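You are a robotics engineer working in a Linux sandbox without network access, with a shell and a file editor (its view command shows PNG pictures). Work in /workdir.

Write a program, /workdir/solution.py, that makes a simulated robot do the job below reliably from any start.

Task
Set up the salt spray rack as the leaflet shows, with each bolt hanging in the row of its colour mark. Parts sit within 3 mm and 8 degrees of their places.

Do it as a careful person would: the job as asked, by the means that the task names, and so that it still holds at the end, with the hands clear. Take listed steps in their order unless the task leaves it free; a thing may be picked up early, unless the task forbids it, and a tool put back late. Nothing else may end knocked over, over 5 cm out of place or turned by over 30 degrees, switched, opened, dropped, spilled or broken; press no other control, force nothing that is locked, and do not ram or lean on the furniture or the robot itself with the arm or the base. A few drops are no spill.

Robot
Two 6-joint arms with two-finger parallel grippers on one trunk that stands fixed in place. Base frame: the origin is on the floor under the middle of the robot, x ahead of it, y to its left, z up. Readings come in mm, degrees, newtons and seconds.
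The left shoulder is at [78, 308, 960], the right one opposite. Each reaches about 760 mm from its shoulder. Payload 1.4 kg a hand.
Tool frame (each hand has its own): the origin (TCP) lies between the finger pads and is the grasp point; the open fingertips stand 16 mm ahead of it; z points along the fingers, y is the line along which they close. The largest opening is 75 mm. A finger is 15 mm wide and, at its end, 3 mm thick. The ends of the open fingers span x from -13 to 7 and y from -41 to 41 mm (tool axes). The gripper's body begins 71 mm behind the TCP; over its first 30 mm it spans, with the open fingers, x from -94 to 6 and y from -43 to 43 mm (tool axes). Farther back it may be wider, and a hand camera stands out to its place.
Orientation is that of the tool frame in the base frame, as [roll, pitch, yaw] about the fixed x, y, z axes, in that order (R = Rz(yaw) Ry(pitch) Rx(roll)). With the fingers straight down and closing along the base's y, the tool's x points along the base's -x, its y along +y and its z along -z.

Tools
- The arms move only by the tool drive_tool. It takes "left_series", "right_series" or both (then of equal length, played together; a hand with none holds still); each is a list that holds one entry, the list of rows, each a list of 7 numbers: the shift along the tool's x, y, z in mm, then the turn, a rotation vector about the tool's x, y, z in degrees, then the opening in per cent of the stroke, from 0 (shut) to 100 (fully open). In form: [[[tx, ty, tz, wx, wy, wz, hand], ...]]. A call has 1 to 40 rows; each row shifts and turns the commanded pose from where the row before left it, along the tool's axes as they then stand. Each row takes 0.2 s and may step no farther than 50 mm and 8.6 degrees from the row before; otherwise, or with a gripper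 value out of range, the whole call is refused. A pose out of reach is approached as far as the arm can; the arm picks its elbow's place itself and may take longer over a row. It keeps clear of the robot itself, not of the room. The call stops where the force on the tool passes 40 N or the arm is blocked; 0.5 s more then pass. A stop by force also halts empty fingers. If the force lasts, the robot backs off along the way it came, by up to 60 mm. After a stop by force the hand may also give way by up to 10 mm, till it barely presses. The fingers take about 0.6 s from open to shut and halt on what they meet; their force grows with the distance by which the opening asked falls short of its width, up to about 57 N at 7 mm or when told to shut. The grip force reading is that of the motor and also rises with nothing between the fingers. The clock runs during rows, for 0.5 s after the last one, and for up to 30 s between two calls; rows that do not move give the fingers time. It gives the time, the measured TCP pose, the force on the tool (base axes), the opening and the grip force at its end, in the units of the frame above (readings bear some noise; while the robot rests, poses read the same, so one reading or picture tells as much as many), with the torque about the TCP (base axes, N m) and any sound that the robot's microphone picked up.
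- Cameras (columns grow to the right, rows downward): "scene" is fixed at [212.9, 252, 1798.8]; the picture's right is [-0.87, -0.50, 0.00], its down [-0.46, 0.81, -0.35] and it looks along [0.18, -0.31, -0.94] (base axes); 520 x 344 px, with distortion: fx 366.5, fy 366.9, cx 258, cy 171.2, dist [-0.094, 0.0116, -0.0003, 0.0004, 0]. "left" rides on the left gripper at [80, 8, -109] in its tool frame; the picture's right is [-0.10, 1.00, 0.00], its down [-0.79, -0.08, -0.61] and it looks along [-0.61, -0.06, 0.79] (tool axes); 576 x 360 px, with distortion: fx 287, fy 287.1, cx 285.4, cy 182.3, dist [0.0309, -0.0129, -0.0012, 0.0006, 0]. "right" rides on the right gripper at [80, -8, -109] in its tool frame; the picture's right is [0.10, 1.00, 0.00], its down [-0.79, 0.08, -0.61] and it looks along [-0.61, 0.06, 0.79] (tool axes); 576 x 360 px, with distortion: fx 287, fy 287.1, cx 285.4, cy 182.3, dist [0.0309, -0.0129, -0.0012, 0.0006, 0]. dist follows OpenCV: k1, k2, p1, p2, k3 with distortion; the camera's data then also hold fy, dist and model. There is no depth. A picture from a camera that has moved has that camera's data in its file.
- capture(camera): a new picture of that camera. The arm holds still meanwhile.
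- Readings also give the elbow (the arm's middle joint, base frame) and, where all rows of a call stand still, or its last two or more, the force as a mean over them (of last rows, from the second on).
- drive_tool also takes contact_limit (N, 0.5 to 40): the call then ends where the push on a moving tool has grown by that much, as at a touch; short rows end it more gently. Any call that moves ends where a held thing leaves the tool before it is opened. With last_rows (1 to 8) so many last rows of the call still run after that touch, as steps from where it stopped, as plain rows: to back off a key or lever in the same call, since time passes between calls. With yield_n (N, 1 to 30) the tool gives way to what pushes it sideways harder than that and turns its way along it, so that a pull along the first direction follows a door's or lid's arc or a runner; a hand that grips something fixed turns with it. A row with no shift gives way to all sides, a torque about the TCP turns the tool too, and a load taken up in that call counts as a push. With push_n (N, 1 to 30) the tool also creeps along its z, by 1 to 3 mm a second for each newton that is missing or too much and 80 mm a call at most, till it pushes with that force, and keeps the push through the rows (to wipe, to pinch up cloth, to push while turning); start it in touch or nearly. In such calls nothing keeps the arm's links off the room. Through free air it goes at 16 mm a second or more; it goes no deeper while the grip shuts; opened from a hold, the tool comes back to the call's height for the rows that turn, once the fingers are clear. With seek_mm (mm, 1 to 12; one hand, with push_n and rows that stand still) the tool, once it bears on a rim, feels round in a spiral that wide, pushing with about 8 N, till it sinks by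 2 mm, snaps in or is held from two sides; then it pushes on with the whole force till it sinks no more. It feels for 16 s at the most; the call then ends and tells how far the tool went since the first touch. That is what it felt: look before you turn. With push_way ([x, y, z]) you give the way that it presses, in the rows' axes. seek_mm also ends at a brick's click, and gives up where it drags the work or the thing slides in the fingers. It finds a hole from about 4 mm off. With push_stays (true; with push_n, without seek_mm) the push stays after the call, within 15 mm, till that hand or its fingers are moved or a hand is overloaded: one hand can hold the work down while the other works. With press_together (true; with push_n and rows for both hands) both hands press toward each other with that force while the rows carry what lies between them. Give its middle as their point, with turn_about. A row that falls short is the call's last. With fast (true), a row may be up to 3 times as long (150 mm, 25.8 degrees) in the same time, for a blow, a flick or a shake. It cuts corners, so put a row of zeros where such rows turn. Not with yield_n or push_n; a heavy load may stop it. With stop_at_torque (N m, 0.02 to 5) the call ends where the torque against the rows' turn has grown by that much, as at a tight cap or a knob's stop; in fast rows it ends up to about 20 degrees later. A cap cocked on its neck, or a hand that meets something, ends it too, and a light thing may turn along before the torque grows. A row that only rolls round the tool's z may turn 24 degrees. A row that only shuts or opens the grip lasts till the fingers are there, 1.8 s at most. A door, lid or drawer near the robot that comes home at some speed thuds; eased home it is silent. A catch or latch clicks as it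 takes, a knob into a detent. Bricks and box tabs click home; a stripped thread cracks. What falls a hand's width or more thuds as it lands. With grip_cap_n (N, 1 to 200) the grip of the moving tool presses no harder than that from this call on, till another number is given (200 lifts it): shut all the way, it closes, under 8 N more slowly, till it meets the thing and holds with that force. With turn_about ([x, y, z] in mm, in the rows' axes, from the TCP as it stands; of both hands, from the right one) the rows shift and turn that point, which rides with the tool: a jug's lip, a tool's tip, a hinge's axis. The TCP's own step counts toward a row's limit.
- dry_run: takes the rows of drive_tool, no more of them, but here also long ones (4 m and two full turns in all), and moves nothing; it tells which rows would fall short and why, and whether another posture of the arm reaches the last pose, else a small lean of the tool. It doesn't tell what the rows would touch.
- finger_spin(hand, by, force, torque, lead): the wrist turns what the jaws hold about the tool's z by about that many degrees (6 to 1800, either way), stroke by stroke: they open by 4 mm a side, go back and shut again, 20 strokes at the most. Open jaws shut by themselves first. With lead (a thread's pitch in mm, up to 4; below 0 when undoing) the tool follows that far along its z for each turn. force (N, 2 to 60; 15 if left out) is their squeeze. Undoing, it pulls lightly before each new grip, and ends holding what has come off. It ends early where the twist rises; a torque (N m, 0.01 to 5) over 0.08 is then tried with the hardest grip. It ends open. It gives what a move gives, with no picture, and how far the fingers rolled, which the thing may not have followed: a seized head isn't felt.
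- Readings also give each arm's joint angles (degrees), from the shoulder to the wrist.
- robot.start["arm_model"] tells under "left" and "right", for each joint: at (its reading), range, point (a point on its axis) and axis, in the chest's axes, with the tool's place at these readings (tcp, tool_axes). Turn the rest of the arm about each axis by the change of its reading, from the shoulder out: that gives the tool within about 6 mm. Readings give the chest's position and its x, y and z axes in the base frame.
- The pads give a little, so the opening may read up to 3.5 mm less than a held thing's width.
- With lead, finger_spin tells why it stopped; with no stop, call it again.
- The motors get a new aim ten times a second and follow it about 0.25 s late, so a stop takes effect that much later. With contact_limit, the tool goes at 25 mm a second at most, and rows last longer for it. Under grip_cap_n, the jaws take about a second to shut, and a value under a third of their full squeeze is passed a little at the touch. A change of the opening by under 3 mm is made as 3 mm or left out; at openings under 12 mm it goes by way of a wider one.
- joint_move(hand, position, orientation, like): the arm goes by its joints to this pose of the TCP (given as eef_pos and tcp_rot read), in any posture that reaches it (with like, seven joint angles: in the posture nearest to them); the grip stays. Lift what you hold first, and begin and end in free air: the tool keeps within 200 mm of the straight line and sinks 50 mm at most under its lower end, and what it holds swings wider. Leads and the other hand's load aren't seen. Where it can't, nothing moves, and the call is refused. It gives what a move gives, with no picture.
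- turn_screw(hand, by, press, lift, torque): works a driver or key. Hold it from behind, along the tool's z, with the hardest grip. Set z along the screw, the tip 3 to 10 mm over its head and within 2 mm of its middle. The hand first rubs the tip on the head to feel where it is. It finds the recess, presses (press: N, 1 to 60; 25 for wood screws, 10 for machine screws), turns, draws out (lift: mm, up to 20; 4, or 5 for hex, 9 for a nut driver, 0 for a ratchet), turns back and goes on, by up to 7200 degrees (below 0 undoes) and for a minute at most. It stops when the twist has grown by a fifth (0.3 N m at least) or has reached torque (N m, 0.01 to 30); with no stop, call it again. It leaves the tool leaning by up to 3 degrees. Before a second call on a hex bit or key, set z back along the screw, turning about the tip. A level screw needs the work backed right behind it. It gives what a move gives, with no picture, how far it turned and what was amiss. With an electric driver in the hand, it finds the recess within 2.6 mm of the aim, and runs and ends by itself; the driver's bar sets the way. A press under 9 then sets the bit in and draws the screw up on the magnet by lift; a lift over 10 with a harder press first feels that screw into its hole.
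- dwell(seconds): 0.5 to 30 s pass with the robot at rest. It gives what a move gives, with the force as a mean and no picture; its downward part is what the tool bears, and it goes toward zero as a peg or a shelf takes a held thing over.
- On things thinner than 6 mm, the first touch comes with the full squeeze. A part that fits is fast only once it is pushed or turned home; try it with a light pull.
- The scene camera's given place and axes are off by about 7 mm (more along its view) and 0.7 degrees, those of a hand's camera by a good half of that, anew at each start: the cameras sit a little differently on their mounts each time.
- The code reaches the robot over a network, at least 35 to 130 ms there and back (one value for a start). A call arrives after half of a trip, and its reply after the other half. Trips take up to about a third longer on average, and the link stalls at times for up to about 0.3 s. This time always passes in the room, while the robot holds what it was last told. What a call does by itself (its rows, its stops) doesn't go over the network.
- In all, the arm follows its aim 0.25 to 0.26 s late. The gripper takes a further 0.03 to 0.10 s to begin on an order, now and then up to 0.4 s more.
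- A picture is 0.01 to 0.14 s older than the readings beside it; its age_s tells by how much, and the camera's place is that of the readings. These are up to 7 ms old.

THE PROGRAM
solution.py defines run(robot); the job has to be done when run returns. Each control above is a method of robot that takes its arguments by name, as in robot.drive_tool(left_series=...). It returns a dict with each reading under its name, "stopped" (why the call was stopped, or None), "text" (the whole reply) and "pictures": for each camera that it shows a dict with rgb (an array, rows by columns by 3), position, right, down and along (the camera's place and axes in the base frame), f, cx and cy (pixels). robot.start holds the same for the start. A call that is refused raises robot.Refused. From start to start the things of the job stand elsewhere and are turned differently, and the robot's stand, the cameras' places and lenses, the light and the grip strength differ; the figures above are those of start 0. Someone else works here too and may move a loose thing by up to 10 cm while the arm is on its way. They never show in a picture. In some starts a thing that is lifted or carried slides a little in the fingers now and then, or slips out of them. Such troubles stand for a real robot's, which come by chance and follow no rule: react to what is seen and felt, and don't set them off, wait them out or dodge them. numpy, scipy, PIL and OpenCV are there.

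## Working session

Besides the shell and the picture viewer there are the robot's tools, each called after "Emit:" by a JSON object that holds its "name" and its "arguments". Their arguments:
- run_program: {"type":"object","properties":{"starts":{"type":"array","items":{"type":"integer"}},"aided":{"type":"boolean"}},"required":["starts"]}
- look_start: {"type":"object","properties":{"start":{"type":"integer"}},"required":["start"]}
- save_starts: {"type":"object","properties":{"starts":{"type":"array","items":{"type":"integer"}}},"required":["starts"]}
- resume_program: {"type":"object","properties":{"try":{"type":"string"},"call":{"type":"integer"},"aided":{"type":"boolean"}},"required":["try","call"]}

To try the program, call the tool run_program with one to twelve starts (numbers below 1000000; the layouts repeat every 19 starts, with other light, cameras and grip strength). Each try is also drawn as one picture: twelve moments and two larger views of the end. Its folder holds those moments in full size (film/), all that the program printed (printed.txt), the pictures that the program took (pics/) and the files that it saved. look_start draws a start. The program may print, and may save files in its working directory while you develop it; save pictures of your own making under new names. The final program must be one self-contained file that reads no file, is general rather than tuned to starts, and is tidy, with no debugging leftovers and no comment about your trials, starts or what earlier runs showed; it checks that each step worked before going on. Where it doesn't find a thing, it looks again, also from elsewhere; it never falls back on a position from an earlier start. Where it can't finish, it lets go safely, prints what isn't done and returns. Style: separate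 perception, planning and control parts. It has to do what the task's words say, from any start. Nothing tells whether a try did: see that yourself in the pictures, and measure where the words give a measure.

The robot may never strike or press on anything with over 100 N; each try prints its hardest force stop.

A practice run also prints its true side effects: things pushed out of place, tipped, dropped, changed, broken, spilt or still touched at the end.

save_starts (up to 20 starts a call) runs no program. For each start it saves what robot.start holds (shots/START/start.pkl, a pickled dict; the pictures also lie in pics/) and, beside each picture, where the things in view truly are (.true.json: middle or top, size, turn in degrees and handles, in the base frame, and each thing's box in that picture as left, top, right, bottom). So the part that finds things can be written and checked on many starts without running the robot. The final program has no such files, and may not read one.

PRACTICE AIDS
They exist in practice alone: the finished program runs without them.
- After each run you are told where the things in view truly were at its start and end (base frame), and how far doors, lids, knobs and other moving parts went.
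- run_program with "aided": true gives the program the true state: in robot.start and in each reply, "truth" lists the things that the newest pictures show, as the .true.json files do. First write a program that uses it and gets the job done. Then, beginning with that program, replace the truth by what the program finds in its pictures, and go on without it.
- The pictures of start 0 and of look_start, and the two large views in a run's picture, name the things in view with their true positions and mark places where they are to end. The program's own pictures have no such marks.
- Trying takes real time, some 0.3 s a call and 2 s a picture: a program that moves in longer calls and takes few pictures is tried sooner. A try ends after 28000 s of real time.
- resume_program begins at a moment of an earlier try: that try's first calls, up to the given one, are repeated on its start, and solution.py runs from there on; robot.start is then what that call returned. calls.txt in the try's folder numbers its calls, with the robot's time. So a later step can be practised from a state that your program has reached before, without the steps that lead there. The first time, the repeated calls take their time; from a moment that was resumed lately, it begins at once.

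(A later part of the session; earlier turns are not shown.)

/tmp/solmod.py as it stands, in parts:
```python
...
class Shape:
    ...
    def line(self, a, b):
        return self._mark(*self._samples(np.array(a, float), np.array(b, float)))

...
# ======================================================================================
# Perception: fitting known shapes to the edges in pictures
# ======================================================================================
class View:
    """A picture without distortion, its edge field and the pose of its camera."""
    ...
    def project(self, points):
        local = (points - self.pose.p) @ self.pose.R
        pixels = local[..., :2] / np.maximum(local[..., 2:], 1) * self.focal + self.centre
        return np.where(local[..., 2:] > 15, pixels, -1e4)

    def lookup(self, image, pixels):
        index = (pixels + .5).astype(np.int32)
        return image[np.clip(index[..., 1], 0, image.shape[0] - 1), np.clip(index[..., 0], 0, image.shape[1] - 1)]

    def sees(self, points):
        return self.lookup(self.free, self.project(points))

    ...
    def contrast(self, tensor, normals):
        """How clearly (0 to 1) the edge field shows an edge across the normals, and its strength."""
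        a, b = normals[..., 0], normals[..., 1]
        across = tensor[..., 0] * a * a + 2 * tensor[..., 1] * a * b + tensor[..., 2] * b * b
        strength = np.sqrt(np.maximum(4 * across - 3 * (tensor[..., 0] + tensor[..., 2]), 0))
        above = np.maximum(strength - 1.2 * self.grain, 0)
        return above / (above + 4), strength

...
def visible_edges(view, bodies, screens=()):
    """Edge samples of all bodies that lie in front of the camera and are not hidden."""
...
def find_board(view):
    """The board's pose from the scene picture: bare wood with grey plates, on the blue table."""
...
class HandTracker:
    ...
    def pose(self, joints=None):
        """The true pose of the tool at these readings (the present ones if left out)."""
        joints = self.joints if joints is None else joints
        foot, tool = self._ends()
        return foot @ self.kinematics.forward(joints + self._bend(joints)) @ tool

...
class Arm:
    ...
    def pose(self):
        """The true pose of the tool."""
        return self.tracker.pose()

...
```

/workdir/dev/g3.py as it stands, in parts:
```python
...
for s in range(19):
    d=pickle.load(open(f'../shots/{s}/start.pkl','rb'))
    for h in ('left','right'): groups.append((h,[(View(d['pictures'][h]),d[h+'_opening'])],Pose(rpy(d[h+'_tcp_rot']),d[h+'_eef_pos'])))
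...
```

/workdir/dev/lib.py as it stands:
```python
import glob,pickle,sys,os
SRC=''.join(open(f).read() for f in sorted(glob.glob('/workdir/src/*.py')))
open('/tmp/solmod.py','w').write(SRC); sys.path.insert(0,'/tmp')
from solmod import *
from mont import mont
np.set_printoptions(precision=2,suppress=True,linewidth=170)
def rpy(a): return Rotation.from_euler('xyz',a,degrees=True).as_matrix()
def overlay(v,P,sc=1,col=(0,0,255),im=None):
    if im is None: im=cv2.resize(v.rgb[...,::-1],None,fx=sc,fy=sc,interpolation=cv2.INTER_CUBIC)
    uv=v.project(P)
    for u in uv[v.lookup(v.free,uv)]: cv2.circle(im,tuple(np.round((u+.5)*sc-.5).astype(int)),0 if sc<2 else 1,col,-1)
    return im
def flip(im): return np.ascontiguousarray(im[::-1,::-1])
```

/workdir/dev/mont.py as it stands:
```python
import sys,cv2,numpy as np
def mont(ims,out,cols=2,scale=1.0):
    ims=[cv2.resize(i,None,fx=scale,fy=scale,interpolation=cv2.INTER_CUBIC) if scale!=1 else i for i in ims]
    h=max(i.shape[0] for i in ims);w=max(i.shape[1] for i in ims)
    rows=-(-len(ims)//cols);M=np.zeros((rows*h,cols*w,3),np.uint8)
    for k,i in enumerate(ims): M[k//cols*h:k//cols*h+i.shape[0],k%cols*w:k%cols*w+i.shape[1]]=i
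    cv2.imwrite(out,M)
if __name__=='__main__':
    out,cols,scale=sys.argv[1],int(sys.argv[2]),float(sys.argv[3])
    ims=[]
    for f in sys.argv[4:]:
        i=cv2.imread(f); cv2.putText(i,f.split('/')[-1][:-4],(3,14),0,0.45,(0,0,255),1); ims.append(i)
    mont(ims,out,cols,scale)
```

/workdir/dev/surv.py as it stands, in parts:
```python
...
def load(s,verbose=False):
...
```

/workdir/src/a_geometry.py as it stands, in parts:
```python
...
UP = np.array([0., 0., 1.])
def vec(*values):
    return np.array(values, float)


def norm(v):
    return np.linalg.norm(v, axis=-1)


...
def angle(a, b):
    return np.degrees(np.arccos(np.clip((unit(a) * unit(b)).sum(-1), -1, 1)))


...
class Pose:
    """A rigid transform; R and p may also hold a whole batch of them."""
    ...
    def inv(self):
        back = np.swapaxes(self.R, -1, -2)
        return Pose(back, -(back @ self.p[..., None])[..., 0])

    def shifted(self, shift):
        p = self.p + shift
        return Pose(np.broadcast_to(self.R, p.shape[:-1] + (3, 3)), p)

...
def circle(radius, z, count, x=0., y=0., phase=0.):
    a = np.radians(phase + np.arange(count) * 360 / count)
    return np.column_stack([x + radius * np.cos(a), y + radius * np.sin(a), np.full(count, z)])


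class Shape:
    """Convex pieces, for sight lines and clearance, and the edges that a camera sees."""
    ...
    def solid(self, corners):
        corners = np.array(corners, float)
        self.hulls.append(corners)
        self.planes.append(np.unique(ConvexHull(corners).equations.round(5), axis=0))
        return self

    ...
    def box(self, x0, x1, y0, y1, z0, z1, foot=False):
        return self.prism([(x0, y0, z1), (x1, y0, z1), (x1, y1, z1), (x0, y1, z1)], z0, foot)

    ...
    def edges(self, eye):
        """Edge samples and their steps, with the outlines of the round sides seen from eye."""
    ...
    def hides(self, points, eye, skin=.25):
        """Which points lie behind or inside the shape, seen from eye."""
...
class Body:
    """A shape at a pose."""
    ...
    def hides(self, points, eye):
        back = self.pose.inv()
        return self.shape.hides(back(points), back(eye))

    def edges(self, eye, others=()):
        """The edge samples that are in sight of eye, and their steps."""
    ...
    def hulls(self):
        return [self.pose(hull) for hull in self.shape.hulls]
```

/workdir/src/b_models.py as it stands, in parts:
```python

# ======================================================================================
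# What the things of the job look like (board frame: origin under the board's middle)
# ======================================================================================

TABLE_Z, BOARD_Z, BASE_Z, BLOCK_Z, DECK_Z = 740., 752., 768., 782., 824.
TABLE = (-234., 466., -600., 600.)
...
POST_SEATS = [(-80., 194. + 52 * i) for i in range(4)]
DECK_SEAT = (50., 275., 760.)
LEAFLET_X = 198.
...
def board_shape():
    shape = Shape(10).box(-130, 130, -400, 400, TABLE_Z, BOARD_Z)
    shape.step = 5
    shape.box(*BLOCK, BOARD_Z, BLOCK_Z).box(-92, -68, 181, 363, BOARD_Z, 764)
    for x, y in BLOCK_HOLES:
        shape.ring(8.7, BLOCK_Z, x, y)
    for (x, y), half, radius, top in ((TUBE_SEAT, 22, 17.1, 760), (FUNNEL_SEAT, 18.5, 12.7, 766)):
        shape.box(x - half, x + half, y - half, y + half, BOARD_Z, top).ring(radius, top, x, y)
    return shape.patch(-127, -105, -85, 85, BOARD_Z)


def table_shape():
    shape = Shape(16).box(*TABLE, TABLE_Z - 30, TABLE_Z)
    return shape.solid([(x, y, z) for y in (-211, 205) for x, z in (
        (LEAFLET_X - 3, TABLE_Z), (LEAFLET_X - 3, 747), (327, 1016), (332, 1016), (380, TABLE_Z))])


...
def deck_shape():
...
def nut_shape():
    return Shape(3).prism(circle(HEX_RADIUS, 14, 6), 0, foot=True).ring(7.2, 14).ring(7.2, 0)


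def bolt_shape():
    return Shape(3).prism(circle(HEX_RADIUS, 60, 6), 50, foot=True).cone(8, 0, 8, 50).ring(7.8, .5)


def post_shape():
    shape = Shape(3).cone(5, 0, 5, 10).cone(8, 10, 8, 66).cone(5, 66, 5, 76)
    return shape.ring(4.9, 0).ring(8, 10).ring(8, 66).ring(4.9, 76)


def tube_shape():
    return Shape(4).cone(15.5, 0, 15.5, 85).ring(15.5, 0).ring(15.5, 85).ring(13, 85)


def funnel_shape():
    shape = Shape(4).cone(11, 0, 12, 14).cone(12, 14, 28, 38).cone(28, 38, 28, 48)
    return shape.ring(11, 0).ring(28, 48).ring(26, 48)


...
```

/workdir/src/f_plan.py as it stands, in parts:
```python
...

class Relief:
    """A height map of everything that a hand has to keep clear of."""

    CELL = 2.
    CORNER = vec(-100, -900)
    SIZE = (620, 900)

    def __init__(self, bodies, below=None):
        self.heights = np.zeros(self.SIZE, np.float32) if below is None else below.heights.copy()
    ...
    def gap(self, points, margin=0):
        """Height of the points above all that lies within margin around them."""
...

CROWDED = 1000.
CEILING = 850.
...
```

View /workdir/v/a.png

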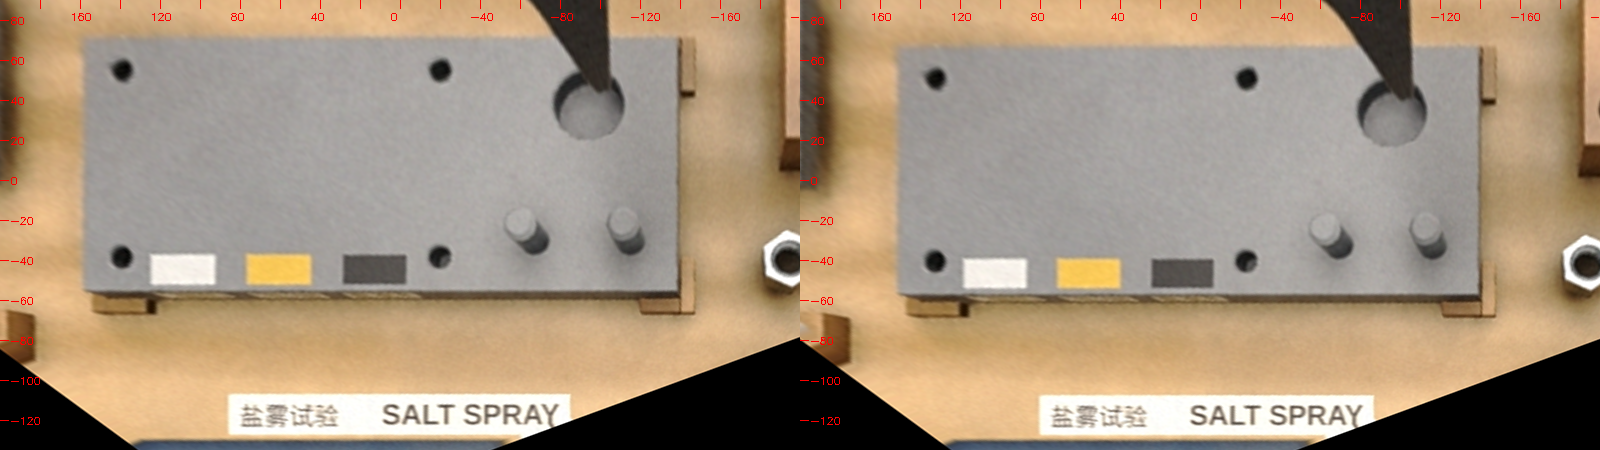

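```bash
cd /workdir && python - <<'E'
p='src/b_models.py'; s=open(p).read()
s=s.replace('''    return shape.patch(-127, -105, -85, 85, BOARD_Z)
''','''    for x in (-1, 1):
        for y in (-1, 1):
            shape.box(60.5 * x, 68 * x, 120 * y, 148 * y, BOARD_Z, 758).box(40 * x, 68 * x, 140.5 * y, 148 * y, BOARD_Z, 758)
    return shape.box(-127, -107, -85, 85, BOARD_Z - 1, BOARD_Z + .1)
''')
s=s.replace('''    shape = Shape(16).box(*TABLE, TABLE_Z - 30, TABLE_Z)
    return shape.solid([(x, y, z) for y in (-211, 205) for x, z in (
        (LEAFLET_X - 3, TABLE_Z), (LEAFLET_X - 3, 747), (327, 1016), (332, 1016), (380, TABLE_Z))])
''','''    return Shape(16).box(*TABLE, TABLE_Z - 30, TABLE_Z)


def leaflet_shape():
    return Shape().solid([(x, y, z) for y in (-211, 205) for x, z in (
        (LEAFLET_X - 3, TABLE_Z), (LEAFLET_X - 3, 747), (327, 1016), (332, 1016), (380, TABLE_Z))])
''')
s=s.replace('''

# ======================================================================================
# The robot's build''','''

class Kind:
    """A sort of part, with its axis along z. attitudes are the (tilt, spin) in which it may come to rest,
    period is the turn about its axis after which it looks the same (0 if it is round)."""

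    def __init__(self, name, shape, middle, period, attitudes):
        self.name, self.shape, self.middle, self.period = name, shape, vec(0, 0, middle), period
        self.skin = np.vstack([shape.points] + [
            circle(r, z, 14, x, y) for r0, z0, r1, z1, x, y in shape.cones
            for r, z in np.linspace((r0, z0), (r1, z1), 2 + int((z1 - z0) / 8))])
        self.reach = norm(self.skin - self.middle).max()
        step = np.clip(400 / self.reach, 6, 20)
        self.rests = [Rotation.from_euler('ZYZ', (heading, tilt, spin), degrees=True).as_matrix()
                      for tilt, spin in attitudes
                      for heading in np.arange(0, 360 if tilt % 180 else period or 1, step * (2 if 0 < tilt < 45 else 1))]


NUT = Kind('nut', nut_shape(), 7, 60, [(0, 0), (20, 30), (38, 0), (38, 30), (60, 30), (90, 30)])
BOLT = Kind('bolt', bolt_shape(), 36, 60, [(0, 0), (72, 30), (85, 30), (90, 30), (99, 30), (180, 0)])
POST = Kind('post', post_shape(), 38, 0, [(0, 0), (78, 0), (90, 0)])
DECK = Kind('deck', deck_shape(), 4, 180, [(0, 0)])
TUBE = Kind('tube', tube_shape(), 42.5, 0, [(0, 0), (22, 0), (80, 0), (90, 0), (100, 0), (180, 0)])
FUNNEL = Kind('funnel', funnel_shape(), 28, 0, [(0, 0), (52, 0), (66, 0), (80, 0), (180, 0)])


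# ======================================================================================
# The robot's build''')
open(p,'w').write(s)
# move Relief into geometry
p='src/f_plan.py'; s=open(p).read()
i=s.index('class Relief:'); j=s.index('CROWDED = 1000.')
relief=s[i:j]; open(p,'w').write(s[:i]+s[j:])
open('src/a_geometry.py','a').write('\n\n'+relief.rstrip()+'\n')
E
cat > src/e_detect.py <<'E'


# ======================================================================================
# Perception: finding the loose things
# ======================================================================================

def colours_at(view, points, screens=()):
    """Pixel colours of the points that are in sight."""
    seen = view.sees(points)
    for body in screens:
        seen[seen] = ~body.hides(points[seen], view.pose.p)
    return view.lookup(view.rgb, view.project(points[seen])).astype(float)


def grid(x0, x1, y0, y1, z, cell):
    xs, ys = np.meshgrid(np.arange(x0, x1 + 1e-6, cell), np.arange(y0, y1 + 1e-6, cell), indexing='ij')
    return np.dstack([xs, ys, np.full_like(xs, z)])


def redness(rgb):
    return np.log((rgb[..., 0] + 20) / (rgb[..., 1] + 20))


def find_cloth(views, board, fixtures):
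    """The orange cloth as a body: the space that looks redder than the wood from every side."""
    wood = [colours_at(view, board(grid(-100, 120, -390, 390, BOARD_Z, 15).reshape(-1, 3)), fixtures) for view in views]
    level = np.median(redness(np.vstack(wood)))
    floor = board(grid(*TABLE, TABLE_Z, 6).reshape(-1, 3)).reshape(-1, int((TABLE[3] - TABLE[2]) / 6) + 1, 3)
    cells = floor + np.arange(4, 65, 6)[:, None, None, None] * UP
    seen, red = np.zeros(cells.shape[:3]), np.zeros(cells.shape[:3])
    for view in views:
        mask = (redness(view.rgb.astype(np.float32)) > level + .22).astype(np.uint8)
        mask = cv2.morphologyEx(mask, cv2.MORPH_CLOSE, np.ones((7, 7), np.uint8))
        pixels = view.project(cells)
        seen += view.lookup(view.free, pixels)
        red += view.lookup(view.free & (mask > 0), pixels)
    filled = np.logical_and.accumulate((seen >= 2) & (red >= .9 * seen), axis=0)
    count, labels, stats, _ = cv2.connectedComponentsWithStats(
        cv2.morphologyEx(filled[2].astype(np.uint8), cv2.MORPH_OPEN, np.ones((5, 5), np.uint8)))
    if count < 2 or stats[1:, cv2.CC_STAT_AREA].max() < 100:
        return None
    patch = cv2.dilate((labels == 1 + stats[1:, cv2.CC_STAT_AREA].argmax()).astype(np.uint8), np.ones((5, 5), np.uint8))
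    points = np.vstack([cells[filled & (patch > 0)], floor[filled[0] & (patch > 0)]])
    ways = np.vstack([circle(1, z, 14) for z in (-1, .3, 1.5)])
    return Body(Shape().solid(points[np.unique((points @ ways.T).argmax(0))]), Pose())


class Clues:
    """The edges in a view that the known bodies do not explain."""

    BINS = 8

    def __init__(self, view, plain, busy):
        self.view = view
        points, steps = visible_edges(view, plain, busy)
        known = np.zeros(view.free.shape, np.uint8)
        ends = np.stack([view.project(points - steps / 2), view.project(points + steps / 2)], 1)
        cv2.polylines(known, list(ends[(ends > -1e3).all((1, 2))].round().astype(np.int32)), False, 1, 4)
        a = np.arange(self.BINS) * np.pi / self.BINS
        self.edges = np.stack([view.contrast(view.tensor, normal)[0] * (known == 0)
                               for normal in np.column_stack([np.cos(a), np.sin(a)]).astype(np.float32)])
        self.open = view.free & view.cover(plain, -3) & ~view.cover(busy, 3)
        self.score = np.stack([cv2.dilate(layer, np.ones((5, 5), np.uint8)) for layer in self.edges])
        clutter = np.stack([cv2.blur(layer, (41, 41)) for layer in self.score])
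        self.score = (self.score - np.where(self.open, .3, clutter + .2) * np.where(known, .3, 1)) * view.free
        self.marked = cv2.morphologyEx(((self.edges.max(0) > .55) & self.open).astype(np.uint8), cv2.MORPH_CLOSE,
                                       cv2.getStructuringElement(cv2.MORPH_ELLIPSE, (19, 19)))

    def explain(self, body):
        cover = self.view.cover([body], 2)
        self.open &= ~cover
        self.score[:, cover] = -.1

    def rate(self, points, steps, shifts):
        """How well the edge samples meet unexplained edges, for each of their shifts."""
        pixels, normals, weight = self.view.normals(points, steps)
        slopes = self.view.project(points[:, None] + np.eye(3)) - pixels[:, None]
        bins = np.round(np.arctan2(normals[:, 1], normals[:, 0]) * self.BINS / np.pi).astype(int) % self.BINS
        index = (pixels[:, None] + shifts @ slopes + .5).astype(np.int32)
        return weight @ self.score[bins[:, None], np.clip(index[..., 1], 0, self.open.shape[0] - 1),
                                   np.clip(index[..., 0], 0, self.open.shape[1] - 1)]


def likely_spots(clues, ground):
    """Places where the views agree that something stands, the clearest first."""
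    step = 2
    cells = np.argwhere((ground.heights[::step, ::step] > TABLE_Z - 1) & (ground.heights[::step, ::step] < DECK_Z + 10))
    floor = np.column_stack([ground.CORNER + cells * step * ground.CELL, ground.heights[tuple(step * cells.T)]])
    agreement = np.zeros(ground.heights[::step, ::step].shape, np.float32)
    for rise in (10, 25, 50):
        seen, marked = 1., 0.
        for clue in clues:
            pixels = clue.view.project(floor + rise * UP)
            seen = seen + clue.view.lookup(clue.open, pixels)
            marked = marked + clue.view.lookup(clue.open * clue.marked, pixels)
        agreement[tuple(cells.T)] += np.maximum(marked / seen - .35, 0)
    agreement = cv2.GaussianBlur(agreement, (0, 0), 2)
    peaks = np.argwhere((agreement > .04) & (agreement == cv2.dilate(agreement, np.ones((9, 9), np.uint8))))
    return [ground.CORNER + peak * step * ground.CELL for peak in sorted(peaks, key=lambda peak: -agreement[tuple(peak)])]


def resting_places(kind, turn, spots, ground):
    """Where the part's middle lies when it rests over those of the spots that bear it in this attitude."""
    skin = (kind.skin - kind.middle) @ turn.T
    skin = skin[skin[:, 2] < max(skin[:, 2].min() + 22, 0)]
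    gaps = ground.gap(np.column_stack([spots, 0 * spots[:, 0]])[:, None] + skin)
    lowest = gaps.min(1)
    touching = gaps < lowest[:, None] + 2
    along = skin[:, :2] @ circle(1, 0, 6)[:, :2].T @ np.eye(6)
    borne = (touching @ (along > -4)).all(1) & (-lowest > TABLE_Z) & (-lowest < DECK_Z + 70)
    return np.column_stack([spots, -lowest])[borne]


def guess_parts(spot, kinds, clues, ground):
    """The best rough poses of the kinds near a spot, as (rating, kind, pose)."""
    spots = grid(-24, 24, -24, 24, 0, 3).reshape(-1, 3)[:, :2] + spot
    middle = vec(*spot, 20 - ground.gap(vec(*spot, 0)))
    clues = sorted((clue for clue in clues if clue.view.sees(middle)),
                   key=lambda clue: norm(clue.view.pose.p - middle) / clue.view.sees(middle + circle(25, 0, 6)).mean().clip(.1))[:4]
    guesses = []
    for kind in kinds:
        for turn in kind.rests:
            places = resting_places(kind, turn, spots, ground)
            if len(places) and clues:
                centre = np.median(places, 0)
                body = Body(kind.shape, Pose(turn, centre - turn @ kind.middle))
                rating = sum(2 * clue.rate(*(array[::2] for array in body.edges(clue.view.pose.p)), places - centre)
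                             for clue in clues)
                guesses.append((rating.max(), kind, body.pose.shifted(places[rating.argmax()] - centre)))
    return sorted(guesses, key=lambda guess: -guess[0])
E
cat > dev/s3.py <<'E'
from surv import *
def tk(t): return {'nut':NUT,'bolt':BOLT,'tube':TUBE,'funnel':FUNNEL,'post':POST,'deck':DECK}.get(t['name'].split()[-1])
for s in sys.argv[1:]:
    board,fx,views,truth,W,shots=load(s)
    t0=time.time(); leaf=Body(leaflet_shape(),board)
    cloth=find_cloth(views,board,fx); print('cloth',time.time()-t0,board.inv()(cloth.shape.hulls[0]).min(0),board.inv()(cloth.shape.hulls[0]).max(0),len(cloth.shape.planes[0]))
    known=[Body(POST.shape,board@Pose(None,(x,y,754))) for x,y in POST_SEATS]+[Body(DECK.shape,board@Pose(None,DECK_SEAT))]
    clues=[Clues(v,fx+known,[leaf,cloth]) for v in views]; print('clues',time.time()-t0)
    ground=Relief(fx+[leaf]); spots=likely_spots(clues,ground); print(len(spots),time.time()-t0)
    for sp in spots[:16]:
        t0=time.time(); g=guess_parts(sp,[NUT,BOLT,TUBE,FUNNEL],clues,ground)
        t=min((t for t in truth if tk(t)),key=lambda t:norm(W(vec(*t['centre']))[:2]-sp))
        c=W(vec(*t['centre']))
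        best={}
        for r,k,p in g: best.setdefault(k.name,(round(r),int(angle(p.axis,UP)),int(norm(p(k.shape.points.mean(0)*[0,0,0]+k.middle)-c))))
        print(sp,t['name'],t['tilt'],(c[:2]-sp).round(),best,len(g),round(time.time()-t0,1))
ims=[]
for c in clues[:9]:
    im=c.view.rgb[...,::-1].copy(); im[~c.open]//=3; im[(c.marked>0)&c.open,2]=255
    ims.append(flip(overlay(c.view,np.array([vec(*sp,760) for sp in spots]),1,(0,255,0),im)))
mont(ims,'v/a.png',3,1)
E
python dev/s3.py runs/006_start{25,33}
```

```text
cloth 0.20238757133483887 [  48. -582.  740.] [ 198. -474.  804.] 29
clues 0.7377357482910156
42 0.8483405113220215
[ 436. -408.] yellow sample bolt 0 [-6.  2.] {'bolt': (111, 0, 6), 'nut': (47, 89, 18), 'tube': (40, 90, 26), 'funnel': (24, 66, 21)} 330 1.3
[656.  88.] rack deck 0 [-154.   37.] {'funnel': (83, 66, 158), 'tube': (56, 21, 179), 'bolt': (55, 85, 161), 'nut': (52, 37, 149)} 300 1.3
[ 524. -564.] plated sample nut 0 [-25.  40.] {'nut': (57, 38, 69), 'bolt': (44, 85, 61), 'funnel': (42, 66, 74), 'tube': (40, 90, 42)} 318 1.4
[ 488. -520.] plated sample nut 0 [11. -4.] {'nut': (116, 0, 1), 'bolt': (68, 180, 17), 'funnel': (50, 80, 23), 'tube': (14, 21, 38)} 299 1.3
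[ 596. -492.] black sample bolt 0 [-3.  1.] {'bolt': (133, 0, 6), 'nut': (47, 90, 18), 'funnel': (28, 66, 23), 'tube': (-5, 100, 19)} 315 1.4
[ 308. -332.] fog collector tube 90 [-48.   7.] {'funnel': (99, 65, 33), 'bolt': (56, 85, 34), 'nut': (51, 37, 36), 'tube': (43, 100, 30)} 317 1.5
[ 432. -328.] black sample bolt 0 [3. 0.] {'bolt': (123, 0, 6), 'nut': (50, 90, 17), 'funnel': (37, 66, 20), 'tube': (22, 0, 14)} 396 1.6
[ 252. -332.] fog collector tube 90 [8. 7.] {'tube': (133, 90, 1), 'bolt': (68, 85, 11), 'funnel': (54, 66, 17), 'nut': (49, 37, 5)} 245 1.4
[ 448. -472.] yellow sample bolt 0 [ 0. 13.] {'bolt': (120, 0, 6), 'nut': (41, 89, 13), 'tube': (36, 89, 16), 'funnel': (30, 80, 27)} 378 1.5
[ 448. -448.] yellow sample bolt 0 [  0. -11.] {'bolt': (118, 0, 6), 'tube': (42, 90, 25), 'nut': (41, 89, 14), 'funnel': (31, 79, 27)} 313 1.2
[ 264. -456.] fog collector funnel 66 [ 5. 17.] {'funnel': (186, 65, 5), 'bolt': (51, 180, 20), 'nut': (42, 90, 26), 'tube': (20, 90, 8)} 219 1.1
[ 240. -432.] fog collector funnel 66 [29. -7.] {'funnel': (185, 65, 5), 'bolt': (48, 180, 21), 'nut': (48, 90, 26), 'tube': (24, 21, 35)} 300 1.4
[ 312. -512.] plated sample nut 39 [ 1. -2.] {'nut': (116, 38, 1), 'bolt': (74, 85, 17), 'funnel': (62, 65, 32), 'tube': (46, 90, 35)} 318 1.3
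[ 444. -600.] zinc sample bolt 0 [-3.  2.] {'bolt': (117, 0, 6), 'nut': (60, 90, 18), 'funnel': (31, 65, 29), 'tube': (7, 21, 31)} 241 1.3
[ 596. -284.] zinc sample bolt 0 [3. 2.] {'bolt': (80, 0, 6), 'nut': (69, 89, 18), 'funnel': (28, 80, 21), 'tube': (8, 79, 24)} 354 1.5
[ 624. -620.] black sample bolt 0 [-31. 129.] {'nut': (44, 59, 140), 'tube': (43, 90, 115), 'bolt': (34, 85, 146), 'funnel': (6, 65, 149)} 206 1.1
cloth 0.16995000839233398 [  24. -582.  740.] [ 204. -468.  804.] 26
clues 0.7499568462371826
49 0.8487353324890137
[ 360. -348.] black sample bolt 84 [-2. 10.] {'nut': (135, 0, 33), 'bolt': (132, 85, 5), 'funnel': (102, 65, 20), 'tube': (68, 90, 12)} 315 1.4
[ 580. -440.] yellow sample bolt 0 [-10.  61.] {'funnel': (66, 66, 86), 'nut': (54, 37, 80), 'tube': (54, 21, 86), 'bolt': (51, 85, 82)} 318 1.4
[ 360. -272.] zinc sample bolt 83 [ 4. 19.] {'bolt': (122, 85, 7), 'funnel': (86, 65, 17), 'nut': (80, 59, 20), 'tube': (53, 21, 52)} 315 1.4
[ 496. -292.] zinc sample bolt 0 [-5. -1.] {'bolt': (124, 0, 6), 'nut': (57, 89, 18), 'tube': (30, 90, 28), 'funnel': (28, 65, 20)} 331 1.3
[ 676. -384.] fog collector funnel 0 [-7. 14.] {'funnel': (252, 0, 4), 'nut': (63, 37, 11), 'tube': (38, 89, 31), 'bolt': (34, 85, 13)} 306 1.3
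[ 476. -504.] black sample bolt 85 [4. 7.] {'bolt': (104, 85, 4), 'nut': (74, 89, 23), 'funnel': (57, 65, 24), 'tube': (24, 21, 44)} 206 1.1
[ 568. -380.] yellow sample bolt 0 [2. 1.] {'bolt': (134, 0, 6), 'funnel': (64, 66, 23), 'nut': (49, 90, 18), 'tube': (33, 21, 19)} 316 1.4
[ 660. -228.] fog collector tube 51 [25. 13.] {'nut': (81, 59, 33), 'tube': (67, 21, 7), 'bolt': (53, 85, 31), 'funnel': (41, 66, 21)} 377 1.5
[ 460. -216.] plated sample nut 0 [ 8. -1.] {'nut': (130, 0, 2), 'bolt': (75, 180, 17), 'funnel': (54, 65, 22), 'tube': (25, 89, 27)} 263 1.4
[ 728. -252.] fog collector tube 51 [-43.  37.] {'bolt': (52, 180, 43), 'nut': (42, 37, 46), 'tube': (40, 90, 70), 'funnel': (5, 66, 57)} 260 1.2
[ 692. -244.] fog collector tube 51 [-7. 29.] {'tube': (53, 21, 8), 'nut': (52, 37, 39), 'bolt': (50, 180, 43), 'funnel': (40, 65, 22)} 379 1.5
[ 664. -152.] yellow sample bolt 0 [ 0. -1.] {'bolt': (78, 0, 6), 'nut': (66, 90, 18), 'funnel': (61, 65, 26), 'tube': (49, 100, 14)} 376 1.4
[384. -96.] plated sample nut 0 [  84. -121.] {'nut': (93, 59, 144), 'bolt': (85, 85, 162), 'funnel': (43, 65, 149), 'tube': (35, 90, 169)} 315 1.3
[ 680. -492.] fog collector funnel 0 [-11. 122.] {'tube': (54, 90, 108), 'nut': (52, 37, 132), 'bolt': (33, 85, 142), 'funnel': (21, 66, 140)} 206 1.2
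[ 800. -268.] fog collector tube 51 [-115.   53.] {'nut': (20, 90, 148), 'tube': (17, 21, 108), 'bolt': (9, 85, 154), 'funnel': (-2, 66, 129)} 206 1.1
[ 836. -276.] fog collector tube 51 [-151.   61.] {'nut': (21, 90, 148), 'bolt': (14, 85, 172), 'funnel': (8, 66, 168), 'tube': (6, 90, 144)} 208 1.2
```

View /workdir/v/a.png

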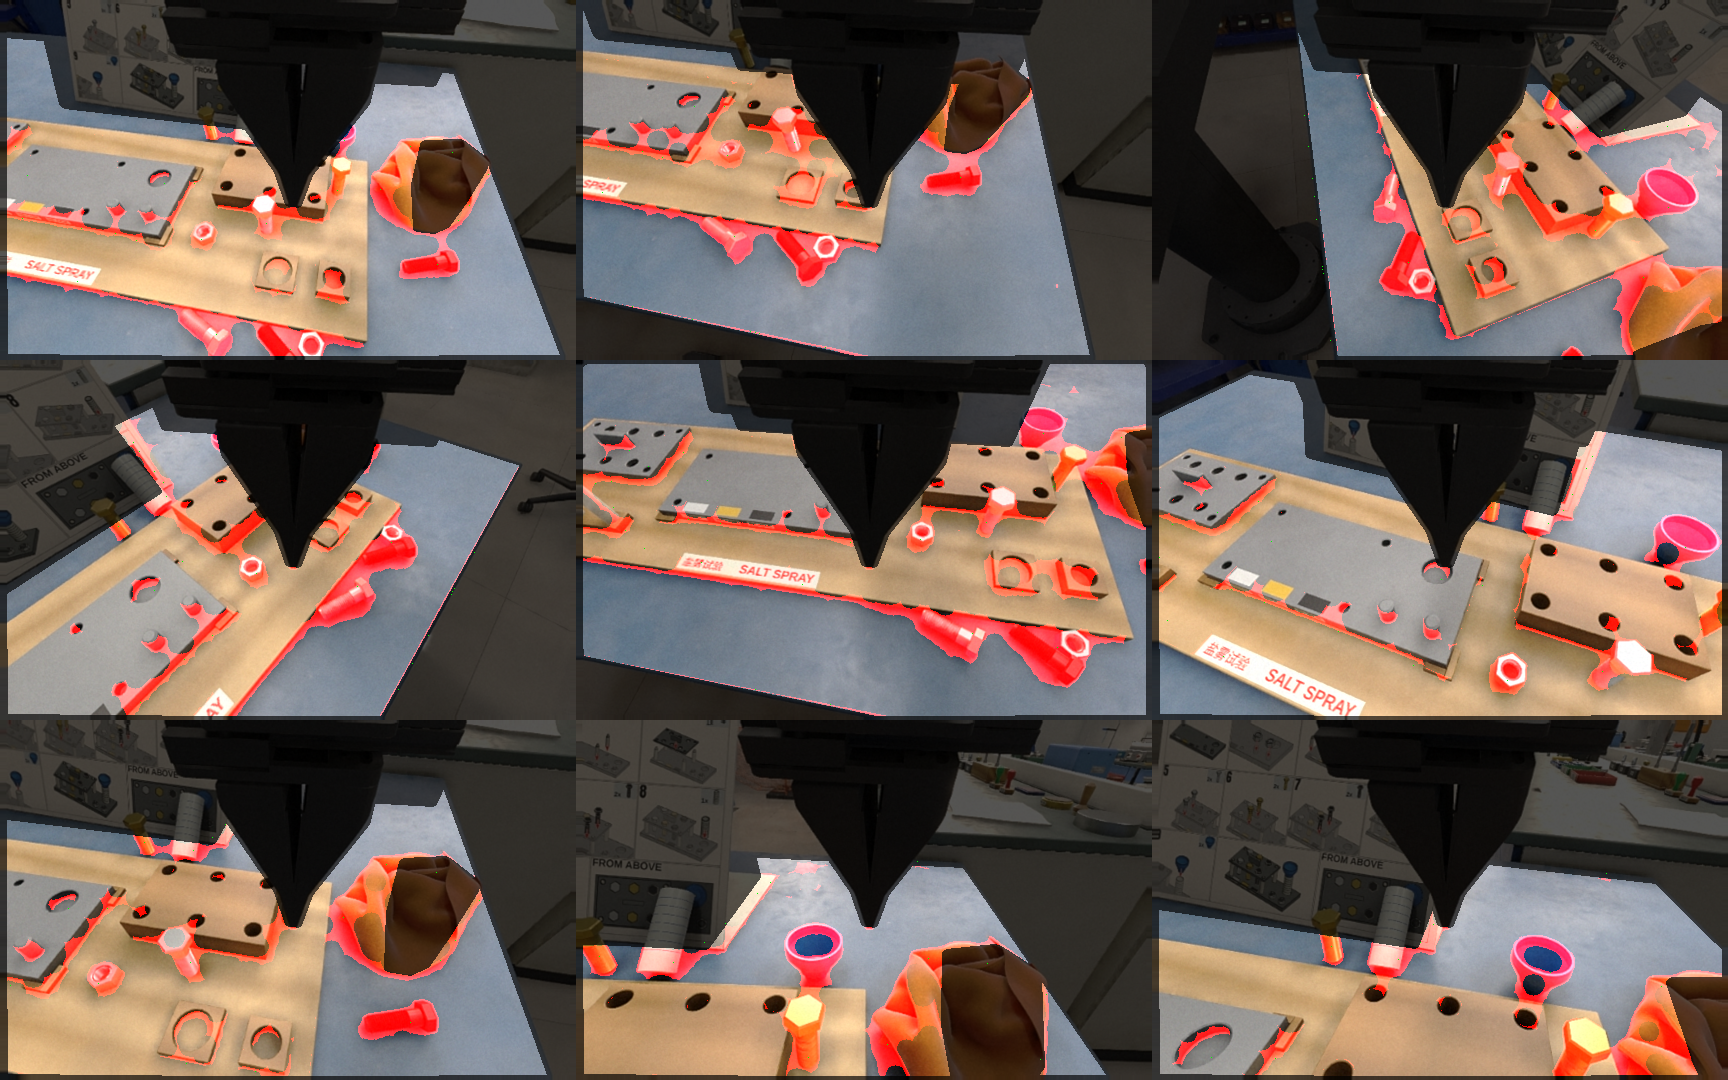

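```bash
cd /workdir && cat > dev/s2.py <<'E'
from surv import *
board,fx,views,truth,W,shots=load('runs/006_start22')
def ortho(v,X0,lean,res=1):
    s,ys=np.meshgrid(np.arange(330,-20,-res),np.arange(260,-260,-res),indexing='ij')
    P=np.dstack([X0+s*np.sin(np.radians(lean)),ys,740+s*np.cos(np.radians(lean))])
    uv=v.project(board(P.reshape(-1,3))).reshape(s.shape+(2,)).astype(np.float32)
    return cv2.remap(v.rgb[...,::-1],uv,None,cv2.INTER_CUBIC),v.lookup(v.free,uv)&(abs(ys)<200)&(s>10)
def sc(p):
    o=[ortho(views[i],*p,2) for i in (0,3,5,8,9)]; t=0
    for i in range(5):
        for j in range(i):
            m=o[i][1]&o[j][1]
            if m.sum()>500: t+=np.corrcoef(o[i][0].mean(2)[m],o[j][0].mean(2)[m])[0,1]
    return -t
from scipy.optimize import minimize
r=minimize(sc,[198,25],method='Nelder-Mead',options=dict(initial_simplex=[[198,25],[204,25],[198,28]],xatol=.2)); print(r.x,r.fun)
out=[]
for i in (9,8,5,3):
    im=ortho(views[i],*r.x)[0]
    for g in range(-240,260,20): cv2.line(im,((260-g),340),((260-g),350),(0,0,255))
    for g in range(-240,260,40): cv2.putText(im,str(g),((260-g)-10,338),0,.3,(0,0,255))
    out.append(im)
mont(out,'v/a.png',2,1.4)
print([t for t in shots[0]['truth'] if 'yaw' not in t],[t['centre'] for t in truth if 'base' in t['name']])
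E
python dev/s2.py
```

```text
[196.29  32.39] -8.083348432806694
[{'name': 'orange cloth', 'centre': [579.0, -582.0, 761.0], 'corners': [[556.0, -490.0, 752.0], [479.0, -577.0, 744.0], [613.0, -673.0, 756.0], [646.0, -555.0, 757.0]], 'top_z': 799.0, 'own_corners': [[646.0, -555.0, 757.0], [626.0, -667.0, 762.0], [633.0, -611.0, 792.0], [542.0, -496.0, 741.0]], 'lies_open': 0.22}] []
```

View /workdir/v/a.png

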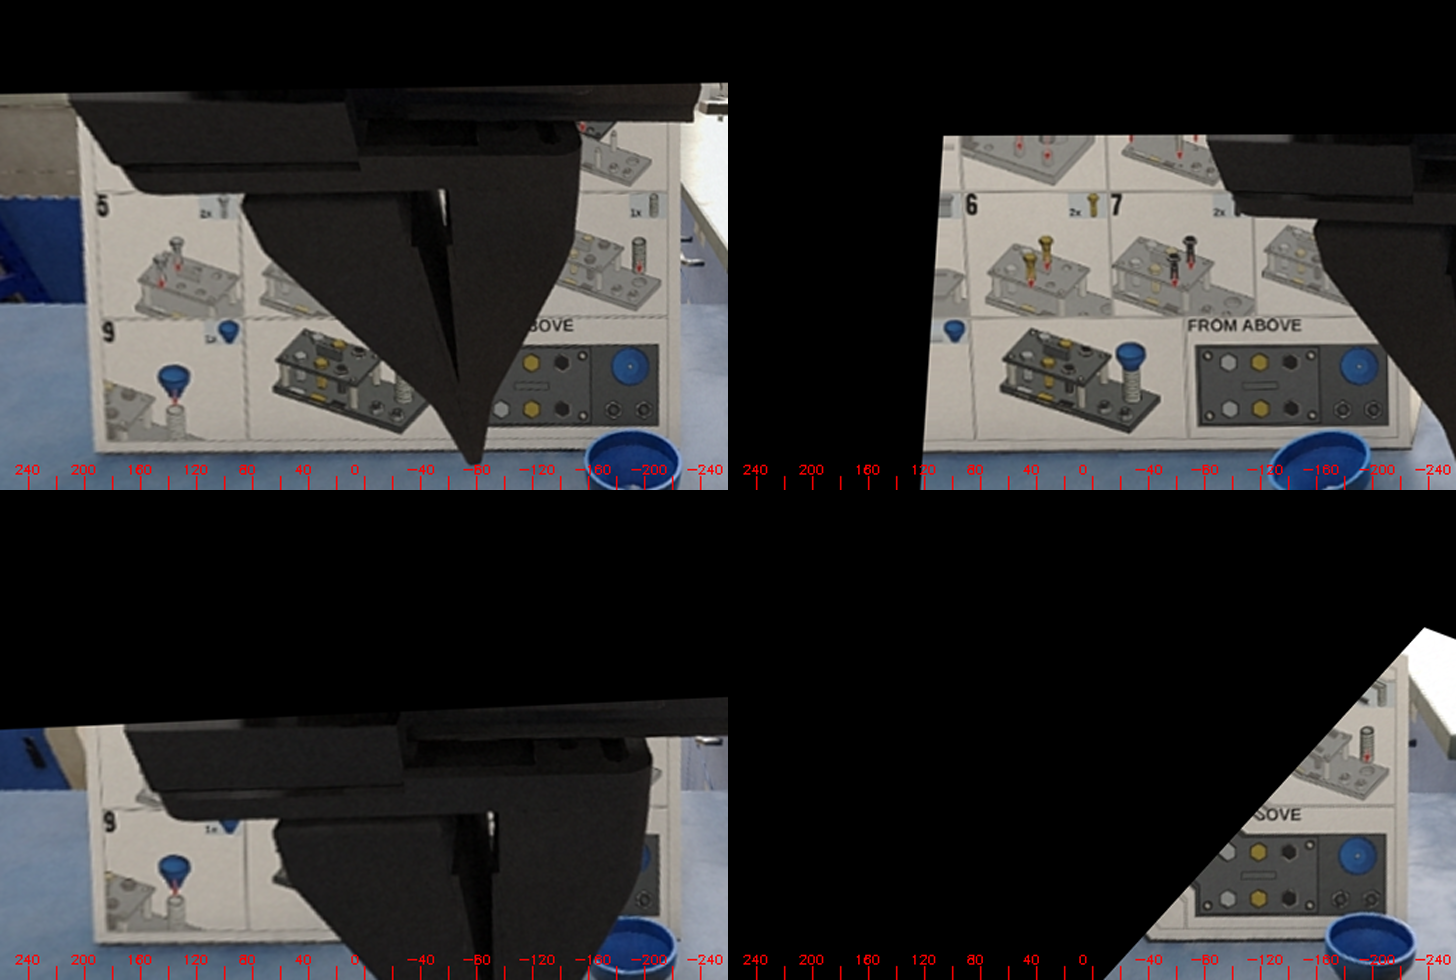

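```bash
cd /workdir && cat > dev/s4.py <<'E'
from lib import *
import json
ims=[]
for s in range(19):
    T={}
    for f in glob.glob(f'shots/{s}/**/*.true.json',recursive=True):
        j=json.load(open(f)); j=j if isinstance(j,list) else j.get('things',j)
        for t in j: T[t['name']]=t
    b=[t['centre'] for n,t in T.items() if n.endswith('base') or n.endswith('board')][0]
    c=T.get('orange cloth'); print(s,b[:2],c and np.subtract(c['centre'][:2],b[:2]),[n for n in T if not any(k in n for k in('bolt','nut','post','rack','fog','cloth'))],end=' | ')
    d=pickle.load(open(f'shots/{s}/start.pkl','rb')); v=View(d['pictures']['scene']); B=find_board(v)
    sp,ys=np.meshgrid(np.arange(340,-120,-2.),np.arange(300,-300,-2.),indexing='ij')
    P=np.dstack([197+sp*np.where(sp>0,np.sin(.45),1),ys,740+np.maximum(sp,0)*np.cos(.45)])
    uv=v.project(B(P.reshape(-1,3))).reshape(sp.shape+(2,)).astype(np.float32)
    im=cv2.remap(v.rgb[...,::-1],uv,None,cv2.INTER_CUBIC); cv2.rectangle(im,(150-104,170),(150+104,170-152),(0,0,255)); ims.append(im)
mont(ims,'v/a.png',5,1)
E
python dev/s4.py
```

```text
Traceback (most recent call last):
  File "/workdir/dev/s4.py", line 9, in <module>
    b=[t['centre'] for n,t in T.items() if n.endswith('base') or n.endswith('board')][0]
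      ~~~~~~~~~~~~~~~~~~~~~~~~~~~~~~~~~~~~~~~~~~~~~~~~~~~~~~~~~~~~~~~~~~~~~~~~~~~~~~~^^^
IndexError: list index out of range
```

View /workdir/v/a.png

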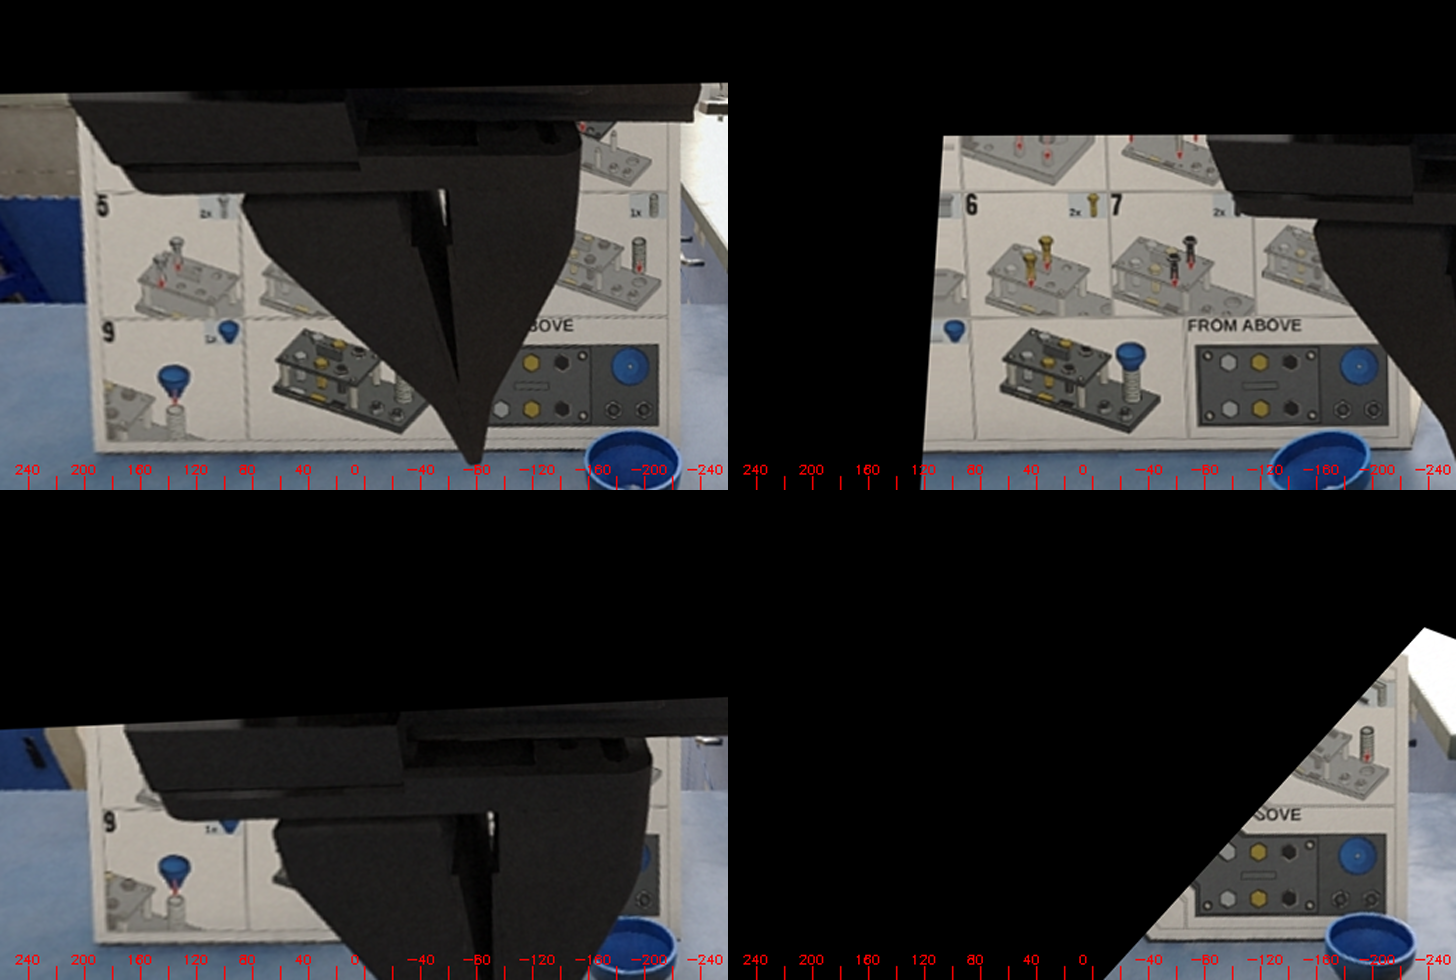

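```bash
cd /workdir && find shots/3 -type f; f=$(find shots/3 -name '*true*' | head -1); head -c 400 $f; ls pics | head
```

```text
shots/3/start.pkl
shots/3/pics/000_scene.png
shots/3/pics/000_left.json
shots/3/pics/000_left.png
shots/3/pics/000_scene.json
shots/3/pics/000_scene.true.json
shots/3/pics/000_right.true.json
shots/3/pics/000_right.png
shots/3/pics/000_left.true.json
shots/3/pics/000_right.json
{"time_s": 0.0, "things": [{"name": "plated sample nut", "centre": [310.0, -444.0, 752.0], "size": [24.0, 28.0, 14.0], "yaw": -88.0, "tilt": 90, "foot_top_z": [734.0, 770.0], "box": [329, 103, 336, 112]}, {"name": "plated sample nut", "centre": [608.0, -412.0, 752.0], "size": [24.0, 28.0, 14.0], "yaw": -83.0, "tilt": 90, "foot_top_z": [734.0, 770.0], "box": [244, 74, 251, 83]}, {"name": "rack post
```

```bash
cd /workdir && python - <<'E'
s=open('dev/s4.py').read()
s=s.replace("""b=[t['centre'] for n,t in T.items() if n.endswith('base') or n.endswith('board')][0]""","""b=np.subtract(T['rack deck']['centre'],(50,275,0)) if 'rack deck' in T else [0,0]""")
open('dev/s4.py','w').write(s)
E
python dev/s4.py
```

```text
0 [510. -85.] None [] | 1 [510. -85.] None [] | 2 [ 410. -135.] None [] | 3 [460. -85.] None [] | 4 [460. -85.] None [] | 5 [460.  65.] None [] | 6 [ 460. -135.] None [] | 7 [360.  15.] None [] | 8 [410. -85.] None [] | 9 [510.  15.] [ 119. -497.] [] | 10 [460. -35.] None [] | 11 [460. -85.] None [] | 12 [510. -35.] None [] | 13 [460. -35.] None [] | 14 [510. -35.] [ 119. -497.] [] | 15 [360. -35.] None [] | 16 [510.  15.] None [] | 17 [510. -35.] [ 119. -497.] [] | 18 [410. -85.] None [] | 
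```

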